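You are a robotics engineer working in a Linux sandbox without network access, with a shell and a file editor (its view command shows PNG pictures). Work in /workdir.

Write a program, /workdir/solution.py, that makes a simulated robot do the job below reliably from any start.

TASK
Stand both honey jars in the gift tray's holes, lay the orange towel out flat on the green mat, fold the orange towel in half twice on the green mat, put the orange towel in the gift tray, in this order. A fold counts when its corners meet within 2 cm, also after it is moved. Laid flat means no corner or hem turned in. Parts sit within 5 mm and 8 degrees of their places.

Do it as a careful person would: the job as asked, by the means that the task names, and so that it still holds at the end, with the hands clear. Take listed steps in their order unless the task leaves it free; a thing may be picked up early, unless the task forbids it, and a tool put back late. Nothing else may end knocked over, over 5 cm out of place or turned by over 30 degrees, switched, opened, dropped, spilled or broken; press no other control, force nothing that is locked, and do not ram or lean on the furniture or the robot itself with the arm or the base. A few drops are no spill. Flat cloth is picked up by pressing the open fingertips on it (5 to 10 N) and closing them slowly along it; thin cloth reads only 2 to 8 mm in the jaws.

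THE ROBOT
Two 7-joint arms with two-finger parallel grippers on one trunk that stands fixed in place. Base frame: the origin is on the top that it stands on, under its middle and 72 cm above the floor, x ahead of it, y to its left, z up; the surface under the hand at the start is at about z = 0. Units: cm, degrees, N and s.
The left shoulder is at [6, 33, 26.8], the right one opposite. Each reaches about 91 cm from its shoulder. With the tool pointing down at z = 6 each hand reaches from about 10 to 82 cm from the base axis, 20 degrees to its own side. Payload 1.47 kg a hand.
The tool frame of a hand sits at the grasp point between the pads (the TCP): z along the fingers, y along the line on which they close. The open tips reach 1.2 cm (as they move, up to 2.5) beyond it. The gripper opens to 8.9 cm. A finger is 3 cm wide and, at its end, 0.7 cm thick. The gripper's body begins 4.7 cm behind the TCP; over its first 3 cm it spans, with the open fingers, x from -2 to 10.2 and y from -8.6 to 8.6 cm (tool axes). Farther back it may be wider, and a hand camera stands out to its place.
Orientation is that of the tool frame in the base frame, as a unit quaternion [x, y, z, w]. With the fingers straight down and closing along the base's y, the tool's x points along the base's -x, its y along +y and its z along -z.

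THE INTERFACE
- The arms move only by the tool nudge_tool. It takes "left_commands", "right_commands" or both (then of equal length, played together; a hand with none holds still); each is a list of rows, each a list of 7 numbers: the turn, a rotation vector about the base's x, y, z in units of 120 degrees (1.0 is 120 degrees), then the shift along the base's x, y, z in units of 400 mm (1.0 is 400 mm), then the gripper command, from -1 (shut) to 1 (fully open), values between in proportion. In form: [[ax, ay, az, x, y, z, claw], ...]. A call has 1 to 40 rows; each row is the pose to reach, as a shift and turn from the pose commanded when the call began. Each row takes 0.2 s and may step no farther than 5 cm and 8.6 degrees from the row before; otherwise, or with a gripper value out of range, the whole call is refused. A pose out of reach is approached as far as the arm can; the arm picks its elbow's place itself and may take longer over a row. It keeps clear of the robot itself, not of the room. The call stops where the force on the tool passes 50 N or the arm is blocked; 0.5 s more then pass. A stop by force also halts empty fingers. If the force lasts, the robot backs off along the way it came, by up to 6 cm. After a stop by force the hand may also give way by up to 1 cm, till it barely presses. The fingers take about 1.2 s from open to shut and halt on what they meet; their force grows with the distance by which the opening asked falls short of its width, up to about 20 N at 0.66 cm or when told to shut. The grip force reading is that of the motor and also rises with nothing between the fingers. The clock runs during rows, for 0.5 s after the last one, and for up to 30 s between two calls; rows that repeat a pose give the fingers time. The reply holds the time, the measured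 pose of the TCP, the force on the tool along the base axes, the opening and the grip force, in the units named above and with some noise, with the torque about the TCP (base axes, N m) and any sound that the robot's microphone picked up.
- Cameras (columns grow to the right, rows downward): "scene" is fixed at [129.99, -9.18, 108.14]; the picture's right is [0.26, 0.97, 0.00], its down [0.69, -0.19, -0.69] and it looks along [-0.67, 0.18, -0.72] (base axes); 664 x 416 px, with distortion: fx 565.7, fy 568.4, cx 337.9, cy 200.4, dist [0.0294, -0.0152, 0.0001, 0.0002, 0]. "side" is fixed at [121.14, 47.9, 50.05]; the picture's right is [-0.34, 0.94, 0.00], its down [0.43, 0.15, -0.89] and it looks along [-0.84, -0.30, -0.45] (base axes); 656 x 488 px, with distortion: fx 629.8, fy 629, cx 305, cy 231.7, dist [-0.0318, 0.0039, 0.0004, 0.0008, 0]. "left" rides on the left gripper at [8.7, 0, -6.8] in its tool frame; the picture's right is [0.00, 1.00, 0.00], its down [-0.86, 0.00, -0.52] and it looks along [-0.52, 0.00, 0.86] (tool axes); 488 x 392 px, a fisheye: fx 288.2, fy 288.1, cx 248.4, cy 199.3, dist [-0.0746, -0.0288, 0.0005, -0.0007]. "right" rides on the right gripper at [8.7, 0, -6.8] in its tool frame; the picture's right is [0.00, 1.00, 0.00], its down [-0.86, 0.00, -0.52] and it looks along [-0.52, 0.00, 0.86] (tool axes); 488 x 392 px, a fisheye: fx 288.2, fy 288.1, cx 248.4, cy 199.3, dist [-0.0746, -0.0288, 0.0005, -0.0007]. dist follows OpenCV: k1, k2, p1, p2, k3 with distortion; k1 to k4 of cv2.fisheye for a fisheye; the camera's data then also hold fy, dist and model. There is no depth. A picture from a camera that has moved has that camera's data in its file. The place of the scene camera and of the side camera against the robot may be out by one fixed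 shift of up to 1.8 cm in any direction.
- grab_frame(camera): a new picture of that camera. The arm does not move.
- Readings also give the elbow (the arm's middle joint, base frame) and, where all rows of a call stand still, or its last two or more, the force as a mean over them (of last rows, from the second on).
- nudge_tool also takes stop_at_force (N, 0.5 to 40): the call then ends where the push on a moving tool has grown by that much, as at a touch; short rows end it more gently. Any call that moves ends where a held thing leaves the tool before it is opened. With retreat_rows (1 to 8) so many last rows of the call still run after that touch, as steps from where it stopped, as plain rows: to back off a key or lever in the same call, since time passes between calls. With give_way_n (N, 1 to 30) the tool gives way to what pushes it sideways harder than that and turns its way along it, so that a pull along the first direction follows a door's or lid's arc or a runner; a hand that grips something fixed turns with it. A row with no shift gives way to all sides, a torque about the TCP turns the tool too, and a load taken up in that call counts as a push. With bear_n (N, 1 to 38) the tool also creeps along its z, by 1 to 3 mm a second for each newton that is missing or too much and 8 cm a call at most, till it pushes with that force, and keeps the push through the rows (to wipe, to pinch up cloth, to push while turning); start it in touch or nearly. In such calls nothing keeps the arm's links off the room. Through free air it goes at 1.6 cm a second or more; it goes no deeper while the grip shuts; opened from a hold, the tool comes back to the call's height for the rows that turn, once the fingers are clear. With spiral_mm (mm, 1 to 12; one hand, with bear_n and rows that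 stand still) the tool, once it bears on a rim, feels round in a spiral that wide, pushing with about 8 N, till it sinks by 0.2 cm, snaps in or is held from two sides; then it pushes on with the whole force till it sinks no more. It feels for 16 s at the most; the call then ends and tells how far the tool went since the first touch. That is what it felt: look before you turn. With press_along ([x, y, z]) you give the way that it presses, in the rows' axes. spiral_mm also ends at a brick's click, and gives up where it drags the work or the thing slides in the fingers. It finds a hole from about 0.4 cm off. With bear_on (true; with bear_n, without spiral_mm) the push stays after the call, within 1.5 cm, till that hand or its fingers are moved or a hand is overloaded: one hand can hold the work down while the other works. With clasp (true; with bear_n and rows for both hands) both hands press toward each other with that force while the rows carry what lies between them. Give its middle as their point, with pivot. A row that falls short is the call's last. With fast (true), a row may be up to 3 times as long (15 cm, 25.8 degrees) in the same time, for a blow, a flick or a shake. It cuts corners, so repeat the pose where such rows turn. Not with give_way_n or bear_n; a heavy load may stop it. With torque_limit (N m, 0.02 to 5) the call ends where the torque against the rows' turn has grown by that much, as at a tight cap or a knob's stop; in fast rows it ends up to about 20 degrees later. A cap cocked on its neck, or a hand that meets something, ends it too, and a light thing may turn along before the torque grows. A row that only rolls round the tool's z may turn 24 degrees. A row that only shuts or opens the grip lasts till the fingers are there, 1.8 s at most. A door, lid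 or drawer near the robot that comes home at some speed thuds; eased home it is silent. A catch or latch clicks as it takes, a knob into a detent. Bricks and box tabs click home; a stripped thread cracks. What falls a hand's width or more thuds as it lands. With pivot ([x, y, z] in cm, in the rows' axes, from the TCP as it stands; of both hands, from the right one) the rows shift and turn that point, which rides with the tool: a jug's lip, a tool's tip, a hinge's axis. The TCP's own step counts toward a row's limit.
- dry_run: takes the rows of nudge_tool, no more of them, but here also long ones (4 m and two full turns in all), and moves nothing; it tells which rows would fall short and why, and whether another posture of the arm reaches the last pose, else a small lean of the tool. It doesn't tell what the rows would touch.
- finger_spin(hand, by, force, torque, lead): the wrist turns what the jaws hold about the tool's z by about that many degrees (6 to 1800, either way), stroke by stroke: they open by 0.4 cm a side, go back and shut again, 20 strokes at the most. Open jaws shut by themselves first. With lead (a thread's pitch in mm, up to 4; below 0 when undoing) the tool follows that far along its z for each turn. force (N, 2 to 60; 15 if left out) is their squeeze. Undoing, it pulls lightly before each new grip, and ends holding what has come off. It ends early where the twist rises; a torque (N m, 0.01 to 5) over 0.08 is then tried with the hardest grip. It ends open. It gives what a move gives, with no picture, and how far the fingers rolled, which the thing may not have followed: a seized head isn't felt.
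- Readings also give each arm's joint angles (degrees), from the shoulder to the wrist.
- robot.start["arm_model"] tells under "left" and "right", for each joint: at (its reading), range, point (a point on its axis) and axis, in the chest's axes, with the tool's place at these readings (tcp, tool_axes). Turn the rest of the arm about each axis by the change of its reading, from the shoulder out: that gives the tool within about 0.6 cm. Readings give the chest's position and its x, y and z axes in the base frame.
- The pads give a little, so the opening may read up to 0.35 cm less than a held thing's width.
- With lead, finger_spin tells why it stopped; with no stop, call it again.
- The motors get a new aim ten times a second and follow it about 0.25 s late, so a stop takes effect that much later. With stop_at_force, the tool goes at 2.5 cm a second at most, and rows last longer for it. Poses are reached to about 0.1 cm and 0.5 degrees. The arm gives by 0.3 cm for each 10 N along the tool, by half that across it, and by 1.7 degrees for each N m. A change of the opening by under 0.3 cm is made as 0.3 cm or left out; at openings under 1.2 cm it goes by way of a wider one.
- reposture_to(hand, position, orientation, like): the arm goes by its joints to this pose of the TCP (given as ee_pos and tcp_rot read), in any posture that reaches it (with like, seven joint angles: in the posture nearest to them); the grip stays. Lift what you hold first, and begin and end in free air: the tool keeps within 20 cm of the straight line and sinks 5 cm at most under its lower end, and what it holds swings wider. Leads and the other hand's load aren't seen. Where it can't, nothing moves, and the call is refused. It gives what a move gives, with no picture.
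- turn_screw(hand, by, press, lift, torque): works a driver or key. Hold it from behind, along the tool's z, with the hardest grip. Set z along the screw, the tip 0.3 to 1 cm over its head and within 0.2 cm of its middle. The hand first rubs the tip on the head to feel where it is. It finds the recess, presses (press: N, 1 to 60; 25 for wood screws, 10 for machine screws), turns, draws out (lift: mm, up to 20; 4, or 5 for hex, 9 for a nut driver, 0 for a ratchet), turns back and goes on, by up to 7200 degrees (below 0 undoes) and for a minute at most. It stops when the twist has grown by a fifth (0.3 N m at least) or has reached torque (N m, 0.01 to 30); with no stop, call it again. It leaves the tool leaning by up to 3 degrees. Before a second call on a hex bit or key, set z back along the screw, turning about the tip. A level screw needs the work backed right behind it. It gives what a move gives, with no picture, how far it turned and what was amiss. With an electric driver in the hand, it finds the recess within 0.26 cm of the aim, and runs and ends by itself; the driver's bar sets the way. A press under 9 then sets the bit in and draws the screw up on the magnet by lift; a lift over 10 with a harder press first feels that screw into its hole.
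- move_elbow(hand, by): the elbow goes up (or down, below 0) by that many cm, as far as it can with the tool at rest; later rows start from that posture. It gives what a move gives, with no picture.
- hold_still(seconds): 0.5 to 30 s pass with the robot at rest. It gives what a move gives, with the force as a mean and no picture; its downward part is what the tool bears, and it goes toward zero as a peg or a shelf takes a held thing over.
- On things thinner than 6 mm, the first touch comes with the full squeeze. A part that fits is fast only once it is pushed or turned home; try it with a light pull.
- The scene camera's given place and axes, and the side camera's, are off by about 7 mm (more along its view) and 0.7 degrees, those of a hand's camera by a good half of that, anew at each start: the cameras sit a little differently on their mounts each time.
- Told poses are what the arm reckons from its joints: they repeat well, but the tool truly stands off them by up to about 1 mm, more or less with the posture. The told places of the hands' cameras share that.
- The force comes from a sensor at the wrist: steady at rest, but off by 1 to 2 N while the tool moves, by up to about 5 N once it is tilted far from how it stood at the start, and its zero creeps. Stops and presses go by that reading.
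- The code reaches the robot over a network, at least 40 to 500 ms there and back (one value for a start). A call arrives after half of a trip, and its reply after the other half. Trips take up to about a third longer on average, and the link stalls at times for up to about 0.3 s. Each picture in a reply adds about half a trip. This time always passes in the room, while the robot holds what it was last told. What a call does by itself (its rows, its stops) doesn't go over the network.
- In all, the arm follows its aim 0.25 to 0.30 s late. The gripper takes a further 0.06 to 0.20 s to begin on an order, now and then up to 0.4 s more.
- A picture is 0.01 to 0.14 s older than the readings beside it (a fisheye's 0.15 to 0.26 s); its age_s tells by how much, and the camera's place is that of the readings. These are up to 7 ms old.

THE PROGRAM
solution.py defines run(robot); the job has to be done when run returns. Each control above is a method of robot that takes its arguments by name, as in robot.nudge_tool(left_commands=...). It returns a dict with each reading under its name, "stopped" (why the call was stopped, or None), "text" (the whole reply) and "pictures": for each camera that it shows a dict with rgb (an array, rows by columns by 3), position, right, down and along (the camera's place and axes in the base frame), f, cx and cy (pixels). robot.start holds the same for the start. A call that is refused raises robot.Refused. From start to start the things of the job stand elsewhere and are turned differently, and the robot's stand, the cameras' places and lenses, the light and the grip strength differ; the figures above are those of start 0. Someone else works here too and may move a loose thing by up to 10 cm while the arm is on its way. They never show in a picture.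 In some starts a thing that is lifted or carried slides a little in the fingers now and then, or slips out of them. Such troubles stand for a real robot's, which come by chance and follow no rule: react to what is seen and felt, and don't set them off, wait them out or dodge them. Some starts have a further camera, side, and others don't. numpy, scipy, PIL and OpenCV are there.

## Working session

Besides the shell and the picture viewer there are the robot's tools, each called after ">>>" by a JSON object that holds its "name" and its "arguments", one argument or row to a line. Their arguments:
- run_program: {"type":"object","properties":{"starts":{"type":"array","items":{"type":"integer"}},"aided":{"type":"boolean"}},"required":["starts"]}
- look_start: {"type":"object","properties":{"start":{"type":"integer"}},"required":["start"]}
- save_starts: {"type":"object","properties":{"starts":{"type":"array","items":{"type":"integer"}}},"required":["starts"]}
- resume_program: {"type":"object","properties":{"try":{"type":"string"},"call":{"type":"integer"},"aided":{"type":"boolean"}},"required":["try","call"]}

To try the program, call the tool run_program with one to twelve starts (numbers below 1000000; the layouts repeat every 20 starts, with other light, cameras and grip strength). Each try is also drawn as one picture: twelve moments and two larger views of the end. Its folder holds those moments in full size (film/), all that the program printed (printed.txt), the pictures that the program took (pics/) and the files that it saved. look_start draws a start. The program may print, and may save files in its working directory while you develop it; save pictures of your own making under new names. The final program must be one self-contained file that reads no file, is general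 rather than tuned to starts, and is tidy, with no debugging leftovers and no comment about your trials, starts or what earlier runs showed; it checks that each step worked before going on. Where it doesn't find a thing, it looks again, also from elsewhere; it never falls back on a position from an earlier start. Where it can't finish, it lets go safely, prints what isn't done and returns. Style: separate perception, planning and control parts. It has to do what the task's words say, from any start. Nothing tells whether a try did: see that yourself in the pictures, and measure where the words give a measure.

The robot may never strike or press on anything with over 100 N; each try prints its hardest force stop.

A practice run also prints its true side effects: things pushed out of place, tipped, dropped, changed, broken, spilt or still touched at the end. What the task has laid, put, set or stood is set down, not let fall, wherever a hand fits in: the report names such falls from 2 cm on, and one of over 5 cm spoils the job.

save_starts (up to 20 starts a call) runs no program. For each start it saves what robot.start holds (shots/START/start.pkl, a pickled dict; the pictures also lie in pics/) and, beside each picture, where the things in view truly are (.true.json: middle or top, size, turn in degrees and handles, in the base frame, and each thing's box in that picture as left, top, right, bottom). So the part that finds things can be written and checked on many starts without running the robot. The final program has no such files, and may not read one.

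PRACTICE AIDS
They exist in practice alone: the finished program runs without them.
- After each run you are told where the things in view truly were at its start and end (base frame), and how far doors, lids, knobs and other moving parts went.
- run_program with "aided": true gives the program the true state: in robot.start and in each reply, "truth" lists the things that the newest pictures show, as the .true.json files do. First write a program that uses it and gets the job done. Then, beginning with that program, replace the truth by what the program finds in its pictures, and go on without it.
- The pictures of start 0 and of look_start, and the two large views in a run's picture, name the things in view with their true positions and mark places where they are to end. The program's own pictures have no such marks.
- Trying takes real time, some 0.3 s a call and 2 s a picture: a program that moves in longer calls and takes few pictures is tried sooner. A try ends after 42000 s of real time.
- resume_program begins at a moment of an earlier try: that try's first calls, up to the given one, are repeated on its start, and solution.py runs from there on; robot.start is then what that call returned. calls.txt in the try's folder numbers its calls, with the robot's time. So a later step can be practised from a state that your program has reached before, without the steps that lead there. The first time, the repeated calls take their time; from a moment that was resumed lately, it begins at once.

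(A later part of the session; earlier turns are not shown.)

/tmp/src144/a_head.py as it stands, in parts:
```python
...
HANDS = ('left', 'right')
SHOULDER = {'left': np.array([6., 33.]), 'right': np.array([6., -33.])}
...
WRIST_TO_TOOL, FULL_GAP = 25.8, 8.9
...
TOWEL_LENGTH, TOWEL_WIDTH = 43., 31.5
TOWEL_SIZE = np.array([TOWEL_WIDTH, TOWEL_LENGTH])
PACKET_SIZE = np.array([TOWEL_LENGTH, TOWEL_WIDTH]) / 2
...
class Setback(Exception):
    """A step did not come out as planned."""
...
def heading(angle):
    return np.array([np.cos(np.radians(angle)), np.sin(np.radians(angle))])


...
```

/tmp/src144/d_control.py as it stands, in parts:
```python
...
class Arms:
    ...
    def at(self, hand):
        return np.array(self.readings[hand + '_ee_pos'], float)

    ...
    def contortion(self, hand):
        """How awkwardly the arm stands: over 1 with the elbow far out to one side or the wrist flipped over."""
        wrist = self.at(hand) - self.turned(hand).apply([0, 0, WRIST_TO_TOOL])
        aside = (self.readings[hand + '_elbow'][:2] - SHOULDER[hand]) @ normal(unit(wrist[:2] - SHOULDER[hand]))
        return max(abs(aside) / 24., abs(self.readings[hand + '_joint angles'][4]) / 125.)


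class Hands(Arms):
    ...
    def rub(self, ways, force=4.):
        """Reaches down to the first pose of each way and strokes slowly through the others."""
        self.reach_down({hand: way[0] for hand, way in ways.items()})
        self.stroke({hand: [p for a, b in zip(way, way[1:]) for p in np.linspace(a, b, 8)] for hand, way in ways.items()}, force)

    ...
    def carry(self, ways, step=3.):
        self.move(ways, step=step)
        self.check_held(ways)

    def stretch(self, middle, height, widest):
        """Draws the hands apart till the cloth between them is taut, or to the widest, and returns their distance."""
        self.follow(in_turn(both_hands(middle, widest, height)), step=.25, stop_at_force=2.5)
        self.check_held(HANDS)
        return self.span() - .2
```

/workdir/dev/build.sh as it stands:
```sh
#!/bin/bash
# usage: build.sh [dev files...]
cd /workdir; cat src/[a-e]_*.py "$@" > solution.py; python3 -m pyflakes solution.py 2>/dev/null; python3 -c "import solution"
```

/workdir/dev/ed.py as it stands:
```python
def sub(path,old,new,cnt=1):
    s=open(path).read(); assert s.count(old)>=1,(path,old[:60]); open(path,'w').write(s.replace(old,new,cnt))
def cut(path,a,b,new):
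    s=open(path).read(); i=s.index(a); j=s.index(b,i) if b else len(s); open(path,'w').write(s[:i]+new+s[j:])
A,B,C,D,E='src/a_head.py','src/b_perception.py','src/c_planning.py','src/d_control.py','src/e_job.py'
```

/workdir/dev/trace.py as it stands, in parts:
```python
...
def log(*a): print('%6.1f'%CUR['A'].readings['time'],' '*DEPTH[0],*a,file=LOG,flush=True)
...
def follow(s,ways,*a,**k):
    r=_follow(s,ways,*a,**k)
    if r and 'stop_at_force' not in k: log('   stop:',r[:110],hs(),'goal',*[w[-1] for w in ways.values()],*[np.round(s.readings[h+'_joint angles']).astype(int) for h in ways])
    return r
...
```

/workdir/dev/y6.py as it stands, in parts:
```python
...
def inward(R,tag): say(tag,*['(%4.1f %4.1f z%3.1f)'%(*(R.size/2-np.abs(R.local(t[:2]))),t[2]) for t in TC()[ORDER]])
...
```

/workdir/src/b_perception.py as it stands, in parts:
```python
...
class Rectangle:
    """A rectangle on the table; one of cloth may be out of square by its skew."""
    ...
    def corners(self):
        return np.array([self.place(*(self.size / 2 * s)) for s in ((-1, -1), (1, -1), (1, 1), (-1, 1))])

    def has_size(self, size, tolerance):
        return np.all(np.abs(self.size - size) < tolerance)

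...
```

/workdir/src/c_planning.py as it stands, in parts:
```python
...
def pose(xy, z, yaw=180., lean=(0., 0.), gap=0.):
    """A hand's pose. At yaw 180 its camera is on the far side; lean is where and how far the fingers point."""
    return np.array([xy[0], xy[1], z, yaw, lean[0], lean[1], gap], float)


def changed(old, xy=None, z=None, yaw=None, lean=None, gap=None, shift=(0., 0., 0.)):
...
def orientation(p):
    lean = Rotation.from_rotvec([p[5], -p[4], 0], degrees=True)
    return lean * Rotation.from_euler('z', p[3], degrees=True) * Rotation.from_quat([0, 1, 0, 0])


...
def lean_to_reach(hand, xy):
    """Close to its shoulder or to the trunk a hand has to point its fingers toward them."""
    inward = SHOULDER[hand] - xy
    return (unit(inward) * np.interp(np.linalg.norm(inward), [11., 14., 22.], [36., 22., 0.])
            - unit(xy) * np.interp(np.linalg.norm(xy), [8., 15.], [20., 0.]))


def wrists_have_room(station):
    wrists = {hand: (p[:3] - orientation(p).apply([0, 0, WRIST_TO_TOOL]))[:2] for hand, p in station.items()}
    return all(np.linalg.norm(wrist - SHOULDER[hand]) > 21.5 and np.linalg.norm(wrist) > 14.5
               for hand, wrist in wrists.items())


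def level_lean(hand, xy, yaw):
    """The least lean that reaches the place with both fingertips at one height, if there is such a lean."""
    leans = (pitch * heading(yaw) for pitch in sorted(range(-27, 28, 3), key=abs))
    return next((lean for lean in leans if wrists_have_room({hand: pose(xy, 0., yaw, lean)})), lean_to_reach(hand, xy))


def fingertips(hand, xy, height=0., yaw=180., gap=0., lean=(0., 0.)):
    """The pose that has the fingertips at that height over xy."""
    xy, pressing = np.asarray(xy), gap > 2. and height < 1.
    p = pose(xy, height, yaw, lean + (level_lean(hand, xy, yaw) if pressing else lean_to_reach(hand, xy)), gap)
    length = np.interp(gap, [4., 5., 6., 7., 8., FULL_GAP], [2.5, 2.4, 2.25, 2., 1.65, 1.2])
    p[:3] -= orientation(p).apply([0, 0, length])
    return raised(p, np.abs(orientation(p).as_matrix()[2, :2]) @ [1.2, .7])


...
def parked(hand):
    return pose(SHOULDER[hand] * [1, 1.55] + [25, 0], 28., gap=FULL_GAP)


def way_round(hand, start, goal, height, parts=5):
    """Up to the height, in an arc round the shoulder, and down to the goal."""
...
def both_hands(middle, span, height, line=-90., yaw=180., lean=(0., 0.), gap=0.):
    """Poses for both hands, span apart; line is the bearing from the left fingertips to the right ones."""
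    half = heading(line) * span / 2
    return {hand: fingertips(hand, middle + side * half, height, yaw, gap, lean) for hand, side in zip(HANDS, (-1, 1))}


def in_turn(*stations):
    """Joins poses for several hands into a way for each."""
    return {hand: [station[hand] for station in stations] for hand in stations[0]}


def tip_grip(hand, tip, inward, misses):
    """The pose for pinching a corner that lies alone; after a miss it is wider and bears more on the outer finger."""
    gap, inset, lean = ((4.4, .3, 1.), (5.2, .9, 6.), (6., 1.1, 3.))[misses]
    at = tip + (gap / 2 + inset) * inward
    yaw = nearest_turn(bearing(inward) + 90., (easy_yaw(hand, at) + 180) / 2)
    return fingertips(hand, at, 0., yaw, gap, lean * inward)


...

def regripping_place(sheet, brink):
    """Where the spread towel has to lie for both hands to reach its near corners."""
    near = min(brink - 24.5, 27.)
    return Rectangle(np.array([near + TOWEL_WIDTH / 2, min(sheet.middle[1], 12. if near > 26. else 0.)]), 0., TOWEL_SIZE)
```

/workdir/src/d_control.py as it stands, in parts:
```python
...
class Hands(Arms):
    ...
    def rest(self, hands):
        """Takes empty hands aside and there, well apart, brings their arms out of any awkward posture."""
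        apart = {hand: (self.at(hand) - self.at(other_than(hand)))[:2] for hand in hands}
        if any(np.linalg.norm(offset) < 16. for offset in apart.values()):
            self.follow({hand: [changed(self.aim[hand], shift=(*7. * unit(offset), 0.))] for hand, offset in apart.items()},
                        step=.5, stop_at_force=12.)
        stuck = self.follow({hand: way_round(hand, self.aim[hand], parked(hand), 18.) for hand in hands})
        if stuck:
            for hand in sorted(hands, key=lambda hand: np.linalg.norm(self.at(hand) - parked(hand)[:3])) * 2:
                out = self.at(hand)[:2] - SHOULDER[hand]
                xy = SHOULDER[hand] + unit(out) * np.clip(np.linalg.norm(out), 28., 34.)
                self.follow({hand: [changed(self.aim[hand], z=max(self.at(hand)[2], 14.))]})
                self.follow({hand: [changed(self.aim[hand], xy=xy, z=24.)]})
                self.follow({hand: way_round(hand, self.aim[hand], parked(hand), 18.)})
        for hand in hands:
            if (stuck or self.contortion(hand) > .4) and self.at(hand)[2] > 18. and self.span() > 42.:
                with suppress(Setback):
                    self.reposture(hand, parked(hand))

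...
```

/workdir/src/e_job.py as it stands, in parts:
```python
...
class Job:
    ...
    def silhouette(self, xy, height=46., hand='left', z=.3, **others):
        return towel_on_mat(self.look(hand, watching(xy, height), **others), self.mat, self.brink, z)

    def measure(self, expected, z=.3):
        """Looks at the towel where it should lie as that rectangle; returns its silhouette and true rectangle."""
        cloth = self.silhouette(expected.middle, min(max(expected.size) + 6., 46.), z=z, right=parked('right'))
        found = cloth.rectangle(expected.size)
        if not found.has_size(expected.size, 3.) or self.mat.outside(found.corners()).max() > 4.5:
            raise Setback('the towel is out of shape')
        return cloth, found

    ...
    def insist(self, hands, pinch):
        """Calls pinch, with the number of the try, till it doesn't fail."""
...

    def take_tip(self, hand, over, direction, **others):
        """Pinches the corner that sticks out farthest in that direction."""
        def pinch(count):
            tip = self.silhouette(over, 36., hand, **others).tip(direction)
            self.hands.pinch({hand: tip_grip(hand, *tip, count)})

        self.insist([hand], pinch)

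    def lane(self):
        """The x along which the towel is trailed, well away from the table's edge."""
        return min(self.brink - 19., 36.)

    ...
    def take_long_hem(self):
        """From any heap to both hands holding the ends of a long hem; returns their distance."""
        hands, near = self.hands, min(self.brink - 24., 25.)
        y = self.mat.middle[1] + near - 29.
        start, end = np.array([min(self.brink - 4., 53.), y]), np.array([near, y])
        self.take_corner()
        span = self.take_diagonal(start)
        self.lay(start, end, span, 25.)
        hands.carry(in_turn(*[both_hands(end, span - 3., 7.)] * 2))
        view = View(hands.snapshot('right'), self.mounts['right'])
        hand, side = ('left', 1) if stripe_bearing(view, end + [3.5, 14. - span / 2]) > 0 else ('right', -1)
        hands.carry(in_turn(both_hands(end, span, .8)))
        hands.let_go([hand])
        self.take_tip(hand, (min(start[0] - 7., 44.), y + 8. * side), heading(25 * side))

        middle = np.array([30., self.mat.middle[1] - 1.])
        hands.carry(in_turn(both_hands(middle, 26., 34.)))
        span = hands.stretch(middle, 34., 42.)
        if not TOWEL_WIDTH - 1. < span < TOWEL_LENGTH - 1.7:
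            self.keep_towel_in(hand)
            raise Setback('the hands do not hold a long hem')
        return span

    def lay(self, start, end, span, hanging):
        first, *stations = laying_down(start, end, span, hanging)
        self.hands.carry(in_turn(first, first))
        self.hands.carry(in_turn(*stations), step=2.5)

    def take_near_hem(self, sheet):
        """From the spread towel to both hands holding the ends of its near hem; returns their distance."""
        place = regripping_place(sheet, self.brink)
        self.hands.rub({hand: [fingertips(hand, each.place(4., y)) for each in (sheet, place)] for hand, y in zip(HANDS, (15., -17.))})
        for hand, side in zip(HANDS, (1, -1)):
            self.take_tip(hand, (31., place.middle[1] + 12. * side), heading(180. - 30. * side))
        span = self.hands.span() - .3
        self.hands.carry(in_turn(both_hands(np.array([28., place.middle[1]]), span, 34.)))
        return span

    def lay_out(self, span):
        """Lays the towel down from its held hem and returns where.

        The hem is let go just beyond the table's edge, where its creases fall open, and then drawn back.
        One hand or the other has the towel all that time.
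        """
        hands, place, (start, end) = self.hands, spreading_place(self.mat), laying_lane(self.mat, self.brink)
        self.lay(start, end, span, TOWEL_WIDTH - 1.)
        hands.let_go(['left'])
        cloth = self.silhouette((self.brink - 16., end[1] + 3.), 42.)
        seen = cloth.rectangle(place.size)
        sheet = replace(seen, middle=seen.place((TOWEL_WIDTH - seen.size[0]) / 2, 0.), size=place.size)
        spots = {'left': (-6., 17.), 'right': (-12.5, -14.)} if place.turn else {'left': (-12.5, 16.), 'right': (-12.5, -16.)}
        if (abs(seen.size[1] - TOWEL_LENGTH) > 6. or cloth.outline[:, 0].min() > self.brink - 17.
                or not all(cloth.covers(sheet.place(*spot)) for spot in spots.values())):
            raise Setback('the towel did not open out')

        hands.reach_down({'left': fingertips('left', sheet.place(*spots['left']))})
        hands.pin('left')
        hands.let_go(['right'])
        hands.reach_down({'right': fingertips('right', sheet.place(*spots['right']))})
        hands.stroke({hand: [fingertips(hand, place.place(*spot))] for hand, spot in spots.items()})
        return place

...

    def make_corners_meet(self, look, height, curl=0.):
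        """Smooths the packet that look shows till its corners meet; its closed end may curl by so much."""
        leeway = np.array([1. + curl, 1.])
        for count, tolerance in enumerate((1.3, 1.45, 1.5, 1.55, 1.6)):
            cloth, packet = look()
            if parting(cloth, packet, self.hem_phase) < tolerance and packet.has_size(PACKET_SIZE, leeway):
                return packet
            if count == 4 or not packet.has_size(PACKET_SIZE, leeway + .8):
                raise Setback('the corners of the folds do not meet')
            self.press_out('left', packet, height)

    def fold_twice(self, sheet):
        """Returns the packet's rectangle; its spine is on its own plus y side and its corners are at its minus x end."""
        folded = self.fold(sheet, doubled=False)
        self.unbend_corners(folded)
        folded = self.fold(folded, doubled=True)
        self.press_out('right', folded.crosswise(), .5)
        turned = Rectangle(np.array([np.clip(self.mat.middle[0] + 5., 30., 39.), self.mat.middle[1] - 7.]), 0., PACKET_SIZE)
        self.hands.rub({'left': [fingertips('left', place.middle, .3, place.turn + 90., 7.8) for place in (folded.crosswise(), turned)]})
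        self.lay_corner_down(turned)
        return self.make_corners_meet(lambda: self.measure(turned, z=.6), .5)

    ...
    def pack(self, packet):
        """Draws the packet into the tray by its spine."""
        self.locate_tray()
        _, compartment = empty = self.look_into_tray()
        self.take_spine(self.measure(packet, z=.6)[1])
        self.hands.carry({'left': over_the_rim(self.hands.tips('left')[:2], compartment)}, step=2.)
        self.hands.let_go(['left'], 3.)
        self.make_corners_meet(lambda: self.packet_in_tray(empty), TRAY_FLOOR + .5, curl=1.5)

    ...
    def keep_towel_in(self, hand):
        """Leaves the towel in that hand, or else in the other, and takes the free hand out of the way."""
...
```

```bash
cd /workdir; python3 - <<'E'
exec(open('dev/ed.py').read())
cut(E,"        middle = np.array([30., self.mat.middle[1] - 1.])\n        hands.carry(in_turn(both_hands(middle, 26., 34.)))","    def lay(self",'''        return self.raise_hem(hand)

    def take_near_hem(self, sheet):
        """From the spread towel to both hands holding the ends of its near hem; returns their distance."""
        hands, place = self.hands, regripping_place(sheet, self.brink)
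        hands.rub({hand: [fingertips(hand, each.place(4., y)) for each in (sheet, place)] for hand, y in zip(HANDS, (16., -16.))})
        for hand, side in zip(HANDS, (1, -1)):
            self.take_tip(hand, (31., place.middle[1] + 12. * side), heading(180. - 30. * side), heading(-48. * side))
            hands.carry({hand: [changed(hands.aim[hand], shift=(0., -2.5 * side, 0.))]})
        return self.raise_hem('left')

    def raise_hem(self, surer):
        """Holds the hem up taut and returns its span. If it is no long hem, only the surer hand keeps its hold."""
        middle = np.array([30., self.mat.middle[1] - 1.])
        self.hands.carry(in_turn(both_hands(middle, 26., 34.)))
        span = self.hands.stretch(middle, 34., 42.)
        if not TOWEL_WIDTH - 1. < span < TOWEL_LENGTH - 1.7:
            self.keep_towel_in(surer)
            raise Setback('the hands do not hold a long hem')
        return span

''')
sub(E,"heading(25 * side))\n\n        return self.raise_hem","heading(25 * side))\n        return self.raise_hem")
s=open(E).read()
i=s.rindex("    def take_near_hem(self, sheet):"); j=s.index("    def lay_out(self")
open(E,'w').write(s[:i]+s[j:])
cut(E,"    def take_tip(","    def lane(",'''    def take_tip(self, hand, over, direction, inward=None, **others):
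        """Pinches the corner that sticks out farthest in that direction, closing along its middle or along inward."""
        def pinch(count):
            tip, middle = self.silhouette(over, 36., hand, **others).tip(direction)
            self.hands.pinch({hand: tip_grip(hand, tip, middle if inward is None else inward, count)})

        self.insist([hand], pinch)

''')
cut(C,"def regripping_place",None,'''def regripping_place(sheet, brink):
    """Where the spread towel has to lie for both hands to reach its near corners."""
    return Rectangle(np.array([min(brink - 24.5, 28.) + TOWEL_WIDTH / 2, min(sheet.middle[1], 12.)]), 0., TOWEL_SIZE)
''')
sub(D,"if (stuck or self.contortion(hand) > .4) and self.at(hand)[2] > 18. and self.span() > 42.:","if self.at(hand)[2] > 18. and self.span() > 42.:")
sub(D,'''        stuck = self.follow({hand: way_round(hand, self.aim[hand], parked(hand), 18.) for hand in hands})
        if stuck:
''','''        if self.follow({hand: way_round(hand, self.aim[hand], parked(hand), 18.) for hand in hands}):
''')
sub(E,'''    def make_corners_meet(self, look, height, curl=0.):
        """Smooths the packet that look shows till its corners meet; its closed end may curl by so much."""''','''    def make_corners_meet(self, look, height, limit, curl=0.):
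        """Smooths the packet that look shows till its corners meet within the limit; its closed end may curl by so much."""''')
sub(E,"< tolerance and packet.has_size(PACKET_SIZE, leeway)","< min(tolerance, limit) and packet.has_size(PACKET_SIZE, leeway)")
sub(E,"self.measure(turned, z=.6), .5)","self.measure(turned, z=.6), .5, 1.51)")
sub(E,"TRAY_FLOOR + .5, curl=1.5)","TRAY_FLOOR + .5, 1.6, curl=1.5)")
E
sed -n 250,300p src/e_job.py; cat > dev/t42.py <<'E'
exec(open('/workdir/dev/lib.py').read())
for tip in ((20.5,33.5),(19.5,34.5),(21,30),(28,33.5),(26,33)):
  for m in range(3):
    g=tip_grip('left',np.array(tip),heading(-48.),m); R=orientation(g)
    w=g[:3]-R.apply([0,0,WRIST_TO_TOOL])
    print(tip,m,g,'wrist',np.linalg.norm(w[:2]-SHOULDER['left']).round(1),'cam corner',g[:3]+R.apply([10.2,2.5,-4.7]),g[:3]+R.apply([10.2,-2.5,-4.7]))
E
python3 dev/t42.py
```

```text
            self.trail('right')
        raise Setback('the hands do not get opposite corners')

    def take_long_hem(self):
        """From any heap to both hands holding the ends of a long hem; returns their distance."""
        hands, near = self.hands, min(self.brink - 24., 25.)
        y = self.mat.middle[1] + near - 29.
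        start, end = np.array([min(self.brink - 4., 53.), y]), np.array([near, y])
        self.take_corner()
        span = self.take_diagonal(start)
        self.lay(start, end, span, 25.)
        hands.carry(in_turn(*[both_hands(end, span - 3., 7.)] * 2))
        view = View(hands.snapshot('right'), self.mounts['right'])
        hand, side = ('left', 1) if stripe_bearing(view, end + [3.5, 14. - span / 2]) > 0 else ('right', -1)
        hands.carry(in_turn(both_hands(end, span, .8)))
        hands.let_go([hand])
        self.take_tip(hand, (min(start[0] - 7., 44.), y + 8. * side), heading(25 * side))
        return self.raise_hem(hand)

    def take_near_hem(self, sheet):
        """From the spread towel to both hands holding the ends of its near hem; returns their distance."""
        hands, place = self.hands, regripping_place(sheet, self.brink)
        hands.rub({hand: [fingertips(hand, each.place(4., y)) for each in (sheet, place)] for hand, y in zip(HANDS, (16., -16.))})
        for hand, side in zip(HANDS, (1, -1)):
            self.take_tip(hand, (31., place.middle[1] + 12. * side), heading(180. - 30. * side), heading(-48. * side))
            hands.carry({hand: [changed(hands.aim[hand], shift=(0., -2.5 * side, 0.))]})
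        return self.raise_hem('left')

    def raise_hem(self, surer):
        """Holds the hem up taut and returns its span. If it is no long hem, only the surer hand keeps its hold."""
        middle = np.array([30., self.mat.middle[1] - 1.])
        self.hands.carry(in_turn(both_hands(middle, 26., 34.)))
        span = self.hands.stretch(middle, 34., 42.)
        if not TOWEL_WIDTH - 1. < span < TOWEL_LENGTH - 1.7:
            self.keep_towel_in(surer)
            raise Setback('the hands do not hold a long hem')
        return span

    def lay(self, start, end, span, hanging):
        first, *stations = laying_down(start, end, span, hanging)
        self.hands.carry(in_turn(first, first))
        self.hands.carry(in_turn(*stations), step=2.5)

    def lay_out(self, span):
        """Lays the towel down from its held hem and returns where.

        The hem is let go just beyond the table's edge, where its creases fall open, and then drawn back.
        One hand or the other has the towel all that time.
        """
        hands, place, (start, end) = self.hands, spreading_place(self.mat), laying_lane(self.mat, self.brink)
        self.lay(start, end, span, TOWEL_WIDTH - 1.)
(20.5, 33.5) 0 [ 22.71  32.18   2.72 222.   -12.71 -12.79   4.4 ] wrist 22.9 cam corner [32.64 37.83  4.08] [29.28 41.54  4.  ]
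(20.5, 33.5) 1 [ 23.13  31.49   2.66 222.    -7.13 -14.5    5.2 ] wrist 20.9 cam corner [32.81 37.33  4.8 ] [29.44 40.98  4.28]
(20.5, 33.5) 2 [ 23.6   30.93   2.52 222.    -9.14 -12.27   6.  ] wrist 21.9 cam corner [33.39 36.62  4.54] [30.02 40.31  4.28]
(19.5, 34.5) 0 [ 21.71  33.18   2.72 222.   -12.71 -12.79   4.4 ] wrist 22.1 cam corner [31.64 38.83  4.08] [28.28 42.54  4.  ]
(19.5, 34.5) 1 [ 22.22  32.57   2.68 222.    -9.36 -16.5    5.2 ] wrist 21.5 cam corner [31.99 38.45  4.24] [28.6  42.09  3.72]
(19.5, 34.5) 2 [ 22.68  32.     2.54 222.   -11.37 -14.27   6.  ] wrist 22.4 cam corner [32.55 37.74  3.99] [29.18 41.43  3.73]
(21, 30) 0 [ 23.12  28.6    2.7  222.   -10.48 -10.78   4.4 ] wrist 21.8 cam corner [32.98 34.2   4.64] [29.63 37.9   4.55]
(21, 30) 1 [ 23.63  27.99   2.66 222.    -7.13 -14.5    5.2 ] wrist 20.9 cam corner [33.31 33.83  4.8 ] [29.94 37.48  4.28]
(21, 30) 2 [ 24.01  27.35   2.48 222.    -6.91 -10.26   6.  ] wrist 21.1 cam corner [33.71 32.98  5.08] [30.35 36.67  4.82]
(28, 33.5) 0 [ 29.64  31.67   2.47 222.     0.67  -0.74   4.4 ] wrist 23.4 cam corner [38.84 36.7   7.21] [35.5  40.42  7.13]
(28, 33.5) 1 [ 30.18  31.08   2.43 222.     4.01  -4.46   5.2 ] wrist 22.4 cam corner [39.09 36.43  7.37] [35.76 40.12  6.84]
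(28, 33.5) 2 [ 30.66  30.54   2.28 222.     2.01  -2.23   6.  ] wrist 23.8 cam corner [39.75 35.69  7.11] [36.41 39.4   6.85]
(26, 33) 0 [ 27.64  31.17   2.47 222.     0.67  -0.74   4.4 ] wrist 21.4 cam corner [36.84 36.2   7.21] [33.5  39.92  7.13]
(26, 33) 1 [ 28.18  30.58   2.43 222.     4.01  -4.46   5.2 ] wrist 20.4 cam corner [37.09 35.93  7.37] [33.76 39.62  6.84]
(26, 33) 2 [ 28.66  30.04   2.28 222.     2.01  -2.23   6.  ] wrist 21.8 cam corner [37.75 35.19  7.11] [34.41 38.9   6.85]
```

```bash
cd /workdir; python3 - <<'E'
exec(open('dev/ed.py').read())
cut(C,"def level_lean","def fingertips",'''def level_lean(hand, xy, yaw, lean):
    """The least further lean that reaches the place and lifts neither fingertip over the other, if there is one."""
    leans = (pitch * heading(yaw) for pitch in sorted(range(-27, 28, 3), key=abs))
    return next((more for more in leans if wrists_have_room({hand: pose(xy, 0., yaw, lean + more)})), lean_to_reach(hand, xy))


''')
sub(C,"level_lean(hand, xy, yaw) if","level_lean(hand, xy, yaw, lean) if")
sub(C,"min(sheet.middle[1], 12.)","min(sheet.middle[1], 11.)")
E
python3 dev/t42.py | head -3
cat > dev/x5.py <<'E'
LIMIT=560
_recover=Job.recover
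def recover(s,**k):
    if s.hands.readings['time']>LIMIT: raise Setback('dev limit')
    CUR['cycle']=CUR.get('cycle',0)+1; _recover(s,**k); log('note |')
Job.recover=recover
_sc=Job.smooth_corners
def sc(s,p):
    sheet,flat=_sc(s,p); CUR['k']=CUR.get('k',0)+1; t=s.hands.readings['time']
    if t>800: raise Setback('dev limit')
    return sheet,flat and (CUR['k']>2 or t>480)
Job.smooth_corners=sc
E
dev/build.sh dev/trace.py dev/x5.py
```

```text
(20.5, 33.5) 0 [ 22.71  32.18   2.72 222.   -12.71 -12.79   4.4 ] wrist 22.9 cam corner [32.64 37.83  4.08] [29.28 41.54  4.  ]
(20.5, 33.5) 1 [ 23.22  31.57   2.68 222.    -9.36 -16.5    5.2 ] wrist 22.2 cam corner [32.99 37.45  4.24] [29.6  41.09  3.72]
(20.5, 33.5) 2 [ 23.6   30.93   2.52 222.    -9.14 -12.27   6.  ] wrist 21.9 cam corner [33.39 36.62  4.54] [30.02 40.31  4.28]
```

>>> {"name": "run_program", "arguments": {
  "starts": [287,296,297,307,316,317,289,299,291,281,283,280],
  "aided": true
}}

```text
start 287: the program ran to its end; ended at 690 s after 255 calls; force stops 0; side effects: none; picture: runs/146_start287/film.png
truly, at the start (base frame, cm): little honey jar middle [20.7, 20.6, 3.8], turned 114.0 degrees; little honey jar middle [23.7, 31.7, 3.8], turned 69.0 degrees; orange towel middle [29.5, -17.0, 2.1], its own corners [[18.7, -26.2, 0.6], [20.3, -17.8, 0.1], [41.4, -11.7, 0.7], [25.2, -21.2, 5.6]], 20% lying open; green mat top [20.0, 15.5, 0.0], turned 90.0 degrees; gift tray top [27.5, 53.0, 0.5], turned 90.0 degrees; gift tray middle [24.0, 53.0, 1.8], turned 90.0 degrees
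truly, at the end (base frame, cm): little honey jar middle [9.8, 60.1, 4.3], turned -116.0 degrees; little honey jar middle [9.8, 46.0, 4.3], turned 134.0 degrees; orange towel middle [26.0, 6.9, 0.8], its own corners [[15.6, 14.6, 0.1], [25.0, 8.8, 1.0], [35.4, 13.9, 0.3], [42.0, -4.2, 0.9]], 38% lying open; green mat top [20.0, 15.5, 0.0], turned 90.0 degrees; gift tray top [27.5, 53.0, 0.5], turned 90.0 degrees; gift tray middle [24.0, 53.0, 1.8], turned 90.0 degrees
Starting the towel anew, because the towel did not open out
Starting the towel anew, because the towel is not where it should be
Not done, because dev limit: lay the towel flat, fold it twice and put it in the tray

start 296: the program ran to its end; ended at 950 s after 362 calls; force stops 0; side effects: none; picture: runs/146_start296/film.png
truly, at the start (base frame, cm): little honey jar middle [20.8, 20.2, 3.8], turned 124.0 degrees; little honey jar middle [23.8, 37.1, 3.8], turned 96.0 degrees; orange towel middle [29.5, -17.0, 2.1], its own corners [[18.7, -26.2, 0.6], [20.3, -17.8, 0.1], [41.4, -11.7, 0.7], [25.2, -21.2, 5.6]], 20% lying open; green mat top [20.0, 15.5, 0.0], turned 90.0 degrees; gift tray top [27.5, 53.0, 0.5], turned 90.0 degrees; gift tray middle [24.0, 53.0, 1.8], turned 90.0 degrees
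truly, at the end (base frame, cm): little honey jar middle [10.0, 60.0, 4.3], turned -114.0 degrees; little honey jar middle [9.8, 46.0, 4.3], turned 156.0 degrees; orange towel middle [27.9, 54.1, 0.9], its own corners [[18.3, 46.1, 0.6], [17.9, 46.5, 1.4], [18.2, 45.5, 1.5], [18.1, 45.8, 0.8]], 26% lying open; green mat top [20.0, 15.5, 0.0], turned 90.0 degrees; gift tray top [27.5, 53.0, 0.5], turned 90.0 degrees; gift tray middle [24.0, 53.0, 1.8], turned 90.0 degrees
Starting the towel anew, because the hands do not hold a long hem
Starting the towel anew, because the towel is not where it should be

start 297: the program ran to its end; ended at 856 s after 343 calls; force stops 0; side effects: none; picture: runs/146_start297/film.png
truly, at the start (base frame, cm): little honey jar middle [18.4, 22.1, 3.8], turned 60.0 degrees; little honey jar middle [24.8, 31.5, 3.8], turned 77.0 degrees; orange towel middle [29.5, -17.0, 2.1], its own corners [[18.7, -26.2, 0.6], [20.3, -17.8, 0.1], [41.4, -11.7, 0.7], [25.2, -21.2, 5.6]], 20% lying open; green mat top [20.0, 15.5, 0.0], turned 90.0 degrees; gift tray top [27.5, 53.0, 0.5], turned 90.0 degrees; gift tray middle [24.0, 53.0, 1.8], turned 90.0 degrees
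truly, at the end (base frame, cm): little honey jar middle [10.0, 60.1, 4.3], turned 86.0 degrees; little honey jar middle [9.9, 45.9, 4.3], turned 154.0 degrees; orange towel middle [27.5, 52.9, 0.8], its own corners [[17.9, 44.7, 0.6], [18.4, 44.3, 1.5], [18.1, 43.8, 1.1], [18.1, 44.0, 1.0]], 26% lying open; green mat top [20.0, 15.5, 0.0], turned 90.0 degrees; gift tray top [27.5, 53.0, 0.5], turned 90.0 degrees; gift tray middle [24.0, 53.0, 1.8], turned 90.0 degrees

start 307: the program ran to its end; ended at 852 s after 286 calls; force stops 0; side effects: none; picture: runs/146_start307/film.png
truly, at the start (base frame, cm): little honey jar middle [20.7, 20.6, 3.8], turned 114.0 degrees; little honey jar middle [23.7, 31.7, 3.8], turned 69.0 degrees; orange towel middle [29.5, -17.0, 2.1], its own corners [[18.7, -26.2, 0.6], [20.3, -17.8, 0.1], [41.4, -11.7, 0.7], [25.2, -21.2, 5.6]], 20% lying open; green mat top [20.0, 15.5, 0.0], turned 90.0 degrees; gift tray top [27.5, 53.0, 0.5], turned 90.0 degrees; gift tray middle [24.0, 53.0, 1.8], turned 90.0 degrees
truly, at the end (base frame, cm): little honey jar middle [9.8, 60.1, 4.3], turned -125.0 degrees; little honey jar middle [9.7, 46.0, 4.3], turned 133.0 degrees; orange towel middle [31.4, 3.5, 0.5], its own corners [[42.6, -3.9, 0.1], [39.7, -5.7, 1.3], [37.9, -7.9, 0.8], [38.8, -6.8, 0.2]], 29% lying open; green mat top [20.0, 15.5, 0.0], turned 90.0 degrees; gift tray top [27.5, 53.0, 0.5], turned 90.0 degrees; gift tray middle [24.0, 53.0, 1.8], turned 90.0 degrees
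Starting the towel anew, because the hands do not hold a long hem
Starting the towel anew, because the towel is out of shape
Starting the towel anew, because the corners of the fold do not meet
Not done, because dev limit: lay the towel flat, fold it twice and put it in the tray

start 316: the program ran to its end; ended at 886 s after 339 calls; force stops 0; side effects: none; picture: runs/146_start316/film.png
truly, at the start (base frame, cm): little honey jar middle [20.8, 20.2, 3.8], turned 124.0 degrees; little honey jar middle [23.8, 37.1, 3.8], turned 96.0 degrees; orange towel middle [29.5, -17.0, 2.1], its own corners [[18.7, -26.2, 0.6], [20.3, -17.8, 0.1], [41.4, -11.7, 0.7], [25.2, -21.2, 5.6]], 20% lying open; green mat top [20.0, 15.5, 0.0], turned 90.0 degrees; gift tray top [27.5, 53.0, 0.5], turned 90.0 degrees; gift tray middle [24.0, 53.0, 1.8], turned 90.0 degrees
truly, at the end (base frame, cm): little honey jar middle [10.0, 64.3, 4.3], turned -107.0 degrees; little honey jar middle [10.5, 50.3, 4.3], turned 65.0 degrees; orange towel middle [28.1, 58.7, 0.9], its own corners [[18.5, 50.2, 0.6], [18.5, 50.5, 1.4], [18.8, 49.7, 1.5], [18.8, 49.8, 1.2]], 26% lying open; green mat top [20.0, 15.5, 0.0], turned 90.0 degrees; gift tray top [27.9, 58.1, 0.5], turned 93.0 degrees; gift tray middle [24.4, 58.0, 1.8], turned 93.0 degrees
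Starting the towel anew, because the towel did not open out

start 317: the program ran to its end; ended at 858 s after 305 calls; force stops 1, the hardest at 72 N; side effects: none; picture: runs/146_start317/film.png
truly, at the start (base frame, cm): little honey jar middle [18.4, 22.1, 3.8], turned 60.0 degrees; little honey jar middle [24.8, 31.5, 3.8], turned 77.0 degrees; orange towel middle [29.5, -17.0, 2.1], its own corners [[18.7, -26.2, 0.6], [20.3, -17.8, 0.1], [41.4, -11.7, 0.7], [25.2, -21.2, 5.6]], 20% lying open; green mat top [20.0, 15.5, 0.0], turned 90.0 degrees; gift tray top [27.5, 53.0, 0.5], turned 90.0 degrees; gift tray middle [24.0, 53.0, 1.8], turned 90.0 degrees
truly, at the end (base frame, cm): little honey jar middle [9.8, 60.0, 4.3], turned -177.0 degrees; little honey jar middle [9.8, 46.0, 4.3], turned 155.0 degrees; orange towel middle [30.5, 5.2, 1.0], its own corners [[40.0, 20.2, 0.1], [39.1, -6.8, 0.9], [37.8, 8.1, 0.7], [37.3, 7.2, 0.6]], 39% lying open; green mat top [20.0, 15.5, 0.0], turned 90.0 degrees; gift tray top [27.5, 53.0, 0.5], turned 90.0 degrees
Starting the towel anew, because the towel did not open out
Starting the towel anew, because the towel does not come up evenly
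Not done, because dev limit: lay the towel flat, fold it twice and put it in the tray

start 289: the program ran to its end; ended at 734 s after 285 calls; force stops 0; side effects: none; picture: runs/146_start289/film.png
truly, at the start (base frame, cm): little honey jar middle [31.9, 21.9, 3.8], turned 71.0 degrees; little honey jar middle [35.3, 31.6, 3.8], turned 54.0 degrees; orange towel middle [39.5, -17.0, 2.1], its own corners [[28.7, -26.2, 0.6], [30.3, -17.8, 0.1], [51.4, -11.7, 0.7], [35.2, -21.2, 5.6]], 20% lying open; green mat top [30.0, 15.5, 0.0], turned 90.0 degrees; gift tray top [37.5, 53.0, 0.5], turned 90.0 degrees; gift tray middle [34.0, 53.0, 1.8], turned 90.0 degrees
truly, at the end (base frame, cm): little honey jar middle [20.0, 46.0, 4.3], turned 122.0 degrees; little honey jar middle [19.8, 59.9, 4.3], turned 134.0 degrees; orange towel middle [28.9, 6.7, 1.4], its own corners [[36.0, 9.4, 0.9], [34.1, 4.4, 1.6], [36.1, -6.9, 0.1], [30.6, 22.5, 0.1]], 29% lying open; green mat top [30.0, 15.5, 0.0], turned 90.0 degrees; gift tray top [37.5, 53.0, 0.5], turned 90.0 degrees; gift tray middle [34.0, 53.0, 1.8], turned 90.0 degrees
Starting the towel anew, because the towel did not open out
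Starting the towel anew, because the towel does not come up evenly
Not done, because dev limit: lay the towel flat, fold it twice and put it in the tray

start 299: the program ran to its end; ended at 676 s after 243 calls; force stops 0; side effects: none; picture: runs/146_start299/film.png
truly, at the start (base frame, cm): little honey jar middle [30.2, 20.6, 3.8], turned 126.0 degrees; little honey jar middle [28.6, 34.8, 3.8], turned 96.0 degrees; orange towel middle [39.5, -17.0, 2.1], its own corners [[28.7, -26.2, 0.6], [30.3, -17.8, 0.1], [51.4, -11.7, 0.7], [35.3, -21.1, 5.6]], 20% lying open; green mat top [30.0, 15.5, 0.0], turned 90.0 degrees; gift tray top [37.4, 53.0, 0.5], turned 90.0 degrees; gift tray middle [34.0, 53.0, 1.8], turned 90.0 degrees
truly, at the end (base frame, cm): little honey jar middle [19.8, 59.9, 4.3], turned -144.0 degrees; little honey jar middle [19.9, 46.0, 4.3], turned 135.0 degrees; orange towel middle [34.0, 11.6, 1.5], its own corners [[23.3, 5.4, 0.1], [34.9, 7.2, 1.7], [30.6, 12.6, 0.1], [39.6, 25.7, 0.1]], 25% lying open; green mat top [30.0, 15.5, 0.0], turned 90.0 degrees; gift tray top [37.5, 53.0, 0.5], turned 90.0 degrees; gift tray middle [34.0, 53.0, 1.8], turned 90.0 degrees
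Starting the towel anew, because the hands do not hold a long hem
Starting the towel anew, because the hands do not get opposite corners
Not done, because dev limit: lay the towel flat, fold it twice and put it in the tray

start 291: the program ran to its end; ended at 893 s after 346 calls; force stops 0; side effects: none; picture: runs/146_start291/film.png
truly, at the start (base frame, cm): little honey jar middle [34.2, 24.0, 3.8], turned 64.0 degrees; little honey jar middle [38.9, 32.5, 3.8], turned 115.0 degrees; orange towel middle [44.5, -17.0, 2.1], its own corners [[33.7, -26.2, 0.6], [35.3, -17.8, 0.1], [56.4, -11.7, 0.7], [40.2, -21.2, 5.6]], 20% lying open; green mat top [35.0, 15.5, 0.0], turned 90.0 degrees; gift tray top [42.5, 53.0, 0.5], turned 90.0 degrees; gift tray middle [39.0, 53.0, 1.8], turned 90.0 degrees
truly, at the end (base frame, cm): little honey jar middle [25.3, 59.3, 4.3], turned 136.0 degrees; little honey jar middle [25.3, 45.4, 4.3], turned 151.0 degrees; orange towel middle [28.2, 6.4, 1.3], its own corners [[36.5, -7.3, 0.3], [30.0, 22.0, 0.1], [36.0, 9.5, 0.7], [31.0, 9.3, 0.2]], 29% lying open; green mat top [35.0, 15.5, 0.0], turned 90.0 degrees; gift tray top [42.9, 52.5, 0.5], turned 90.0 degrees; gift tray middle [39.4, 52.5, 1.8], turned 90.0 degrees
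Starting the towel anew, because the towel is out of shape
Starting the towel anew, because the towel does not come up evenly
Not done, because dev limit: lay the towel flat, fold it twice and put it in the tray

start 281: the program ran to its end; ended at 1050 s after 378 calls; force stops 0; side effects: none; picture: runs/146_start281/film.png
truly, at the start (base frame, cm): little honey jar middle [32.7, 19.0, 3.8], turned 65.0 degrees; little honey jar middle [39.1, 28.3, 3.8], turned 114.0 degrees; orange towel middle [44.5, -22.0, 2.1], its own corners [[33.7, -31.2, 0.6], [35.2, -22.8, 0.1], [56.4, -16.7, 0.7], [40.2, -26.2, 5.6]], 20% lying open; green mat top [35.0, 10.5, 0.0], turned 90.0 degrees; gift tray top [42.5, 48.0, 0.5], turned 90.0 degrees; gift tray middle [39.0, 48.0, 1.8], turned 90.0 degrees
truly, at the end (base frame, cm): little honey jar middle [24.8, 41.0, 4.3], turned 113.0 degrees; little honey jar middle [24.8, 55.0, 4.3], turned 156.0 degrees; orange towel middle [42.4, 48.2, 1.0], its own corners [[34.0, 39.1, 1.3], [34.2, 39.3, 0.6], [34.0, 39.7, 0.6], [34.1, 39.7, 1.4]], 24% lying open; green mat top [35.0, 10.5, 0.0], turned 90.0 degrees; gift tray top [42.5, 48.0, 0.5], turned 90.0 degrees; gift tray middle [39.0, 48.0, 1.8], turned 90.0 degrees
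Starting the towel anew, because the fingers are empty

start 283: the program ran to its end; ended at 896 s after 314 calls; force stops 0; side effects: none; picture: runs/146_start283/film.png
truly, at the start (base frame, cm): little honey jar middle [41.7, 14.4, 3.8], turned 93.0 degrees; little honey jar middle [40.9, 25.3, 3.8], turned 125.0 degrees; orange towel middle [49.5, -27.0, 2.1], its own corners [[38.7, -36.2, 0.6], [40.2, -27.8, 0.1], [61.4, -21.7, 0.7], [45.2, -31.2, 5.6]], 20% lying open; green mat top [40.0, 5.5, 0.0], turned 90.0 degrees; gift tray top [47.5, 43.0, 0.5], turned 90.0 degrees; gift tray middle [44.0, 43.0, 1.8], turned 90.0 degrees
truly, at the end (base frame, cm): little honey jar middle [30.1, 49.9, 4.3], turned 170.0 degrees; little honey jar middle [29.9, 36.2, 4.3], turned 144.0 degrees; orange towel middle [47.0, 42.7, 0.8], its own corners [[37.4, 34.4, 1.9], [37.9, 33.9, 0.6], [37.9, 33.5, 0.7], [38.0, 33.4, 1.2]], 26% lying open; green mat top [40.0, 5.5, 0.0], turned 90.0 degrees; gift tray top [47.5, 43.0, 0.5], turned 90.0 degrees; gift tray middle [44.1, 43.0, 1.8], turned 90.0 degrees

start 280: the program ran to its end; ended at 776 s after 283 calls; force stops 0; side effects: none; picture: runs/146_start280/film.png
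truly, at the start (base frame, cm): little honey jar middle [42.1, 20.3, 3.8], turned 66.0 degrees; little honey jar middle [42.7, 30.6, 3.8], turned 115.0 degrees; orange towel middle [49.5, -22.0, 2.1], its own corners [[38.7, -31.2, 0.6], [40.2, -22.8, 0.1], [61.4, -16.7, 0.7], [45.2, -26.2, 5.6]], 20% lying open; green mat top [40.0, 10.5, 0.0], turned 90.0 degrees; gift tray top [47.5, 48.0, 0.5], turned 90.0 degrees; gift tray middle [44.0, 48.0, 1.8], turned 90.0 degrees
truly, at the end (base frame, cm): little honey jar middle [29.9, 41.0, 4.3], turned 104.0 degrees; little honey jar middle [29.9, 55.0, 4.3], turned -153.0 degrees; orange towel middle [40.6, 11.0, 0.2], its own corners [[55.5, 24.0, 1.4], [25.1, 23.9, 0.4], [25.0, -9.5, 0.1], [55.9, -9.0, 0.2]], 88% lying open; green mat top [40.0, 10.5, 0.0], turned 90.0 degrees; gift tray top [47.5, 48.0, 0.5], turned 90.0 degrees; gift tray middle [44.0, 48.0, 1.8], turned 90.0 degrees
Starting the towel anew, because the towel did not open out
Starting the towel anew, because the towel is out of shape
Starting the towel anew, because the towel is out of shape
Not done, because dev limit: lay the towel flat, fold it twice and put it in the tray
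```

```bash
cd /workdir; python3 dev/dg.py 146; grep -B6 -A3 "passed its limit" runs/146_start317/log.txt | cut -c1-330
```

```text
280 tr S47 S34 !!spread:the towel did not open out@261 
    tr tr tr S43 E S35 !!smooth_corners:the towel is out of shape@558 
    tr S43 S32 !!smooth_corners:the towel is out of shape@768
281 !!move_jar:(left hand): the held thing left the tool@96 tr S47 S36 [FLAT f0.4 m0.5,0.2,0.3,0.5]@367 !!take_near_hem:the fingers are empty@437 
    tr tr S47 S38 i i [FLAT f0.7 m0.6,0.1,0.3,0.7]@705 FOLD FOLD FOLD_TWICE PACK
283 tr S40 S40 i i [FLAT f0.9 m0.0,0.6,0.2,0.3]@366 S37 FLIP37(.32/.36) [FLAT f0.4 m0.3,0.1,0.3,0.2]@483 FOLD FOLD FOLD_TWICE PACK
287 !!take_jar:the jar is not in the fingers@97 tr tr S47 S37 [FLAT f1.0 m0.8,0.3,1.1,1.2]@428 S34 FLIP34(.25/.17) !!spread:the towel did not open out@510 
    tr S46 S38 !!spread:the towel is not where it should be@657
289 !!take_jar:the jar is not in the fingers@58 tr S45 S35 !!spread:the towel did not open out@316 
    tr S35 tr S45 S35 i [FLAT f0.5 m0.2,0.4,0.5,0.1]@597 FOLD !!lift_middle:the towel does not come up evenly@705
291 !!move_jar:(left hand): the held thing left the tool@60 !!take_jar:the jar is not in the fingers@118 tr S43 S34 !!smooth_corners:the towel is out of shape@429 
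    tr tr S44 S34 i i [FLAT f0.7 m0.0,0.4,0.7,0.0]@743 FOLD !!lift_middle:the towel does not come up evenly@865
296 tr S46 S42 !!take_long_hem:the hands do not hold a long hem@259 
    S42 S41 !!spread:the towel is not where it should be@357 
    tr S47 S39 i i [FLAT f0.6 m0.1,0.3,0.9,0.6]@569 FOLD FOLD FOLD_TWICE PACK
297 !!take_jar:the jar is not in the fingers@97 !!move_jar:(left hand): the held thing left the tool@163 tr S47 S40 i i [FLAT f0.5 m0.3,0.1,1.2,0.5]@524 FOLD FOLD FOLD_TWICE PACK
299 tr S33 tr S45 S42 !!take_long_hem:the hands do not hold a long hem@329 
    tr S39 tr tr tr S36 tr !!take_long_hem:the hands do not get opposite corners@648
307 tr E S47 S42 !!take_long_hem:the hands do not hold a long hem@326 
    S46 S36 !!smooth_corners:the towel is out of shape@476 
    S47 S36 i [FLAT f0.9 m1.1,0.3,1.5,0.2]@683 FOLD !!fold:the corners of the fold do not meet@843
316 !!seat_jar:the jar did not go into the hole@72 tr S47 S38 !!spread:the towel did not open out@347 
    tr S47 S38 i [FLAT f0.8 m0.3,0.3,1.1,0.9]@555 FOLD FOLD FOLD_TWICE PACK
317 tr E E S46 S38 !!spread:the towel did not open out@335 
    tr tr S44 S37 i [NF 31x43 f1.4 m1.9,0.4,1.1,0.3]@594 S37 FLIP37(.20/.32) [FLAT f0.5 m0.1,0.4,0.7,0.7]@710 FOLD !!lift_middle:the towel does not come up evenly@829 !!free_hands:efused: row 1 steps farther than a row can@857
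 835.1       stop: fell short l[22.0,8.6,18.4] w6.97 r[38.3,7.6,7.8] w0.29 goal [ 31.   51.1  28.  180.    0.    0.    8.9] [ 36 -36  19 154  13  60  46]
 837.5       stop: fell short l[22.0,8.6,18.4] w8.84 r[38.3,7.6,7.8] w0.29 goal [ 22.    8.6  24.  180.2   0.   -0.3   8.9] [ 36 -36  19 154  13  60  46]
 838.6       stop: fell short l[22.0,8.6,18.4] w8.84 r[38.3,7.6,7.8] w0.29 goal [ 31.   51.1  28.  180.    0.    0.    8.9] [ 36 -36  19 154  13  60  46]
 840.6       stop: fell short l[22.0,8.6,18.4] w8.84 r[38.3,7.6,7.8] w0.29 goal [ 22.    8.6  24.  180.2   0.   -0.3   8.9] [ 36 -36  19 154  13  60  46]
 841.8       stop: fell short l[22.0,8.6,18.4] w8.84 r[38.3,7.6,7.8] w0.29 goal [ 31.   51.1  28.  180.    0.    0.    8.9] [ 36 -36  19 154  13  60  46]
 841.8   keep_towel_in  l[22.0,8.6,18.4] w8.84 r[38.3,7.6,7.8] w0.29 C[[39.6,20.9,0.1],[39.0,-5.4,1.0],[40.8,-4.8,0.1],[39.8,20.1,0.2]] o0.43 top6.7 d[26.3,2.1,24.9,0.8,25.7,25.5] m[29.7,7.1]
 843.9      stop: stopped in row 7 (left hand): the force on the tool passed its limit at 72 N (the readings are from after the  l[21.9,7.5,21.1] w8.84 r[35.8,6.2,19.8] w0.29 goal [ 22.9   7.5   8.5 179.7   0.    0.    0. ] [ 31   8  22 112  -1  62  56]
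 855.3   let_go  l[21.9,7.4,21.2] w8.87 r[35.7,6.1,9.2] w4.00 C[[40.0,20.2,0.1],[39.1,-6.8,0.9],[37.8,8.1,0.7],[37.3,7.2,0.6]] o0.39 top6.5 d[27.0,15.0,1.0,13.3,12.3,14.1] m[30.5,5.2]
 857.8   let_go  l[21.9,7.4,21.2] w8.87 r[35.8,6.2,15.2] w7.00 C[[40.0,20.2,0.1],[39.1,-6.8,0.9],[37.8,8.1,0.7],[37.3,7.2,0.6]] o0.39 top6.5 d[27.0,15.0,1.0,13.3,12.3,14.1] m[30.5,5.2]
 857.8  !! free_hands nudge_tool was refused: row 1 steps farther than a row can; nothing moved l[21.9,7.4,21.2] w8.87 r[35.8,6.2,15.2] w7.00 C[[40.0,20.2,0.1],[39.1,-6.8,0.9],[37.8,8.1,0.7],[37.3,7.2,0.6]] o0.39 top6.5 d[27.0,15.0,1.0,13.3,12.3,14.1] m[30.5,5.2]
```

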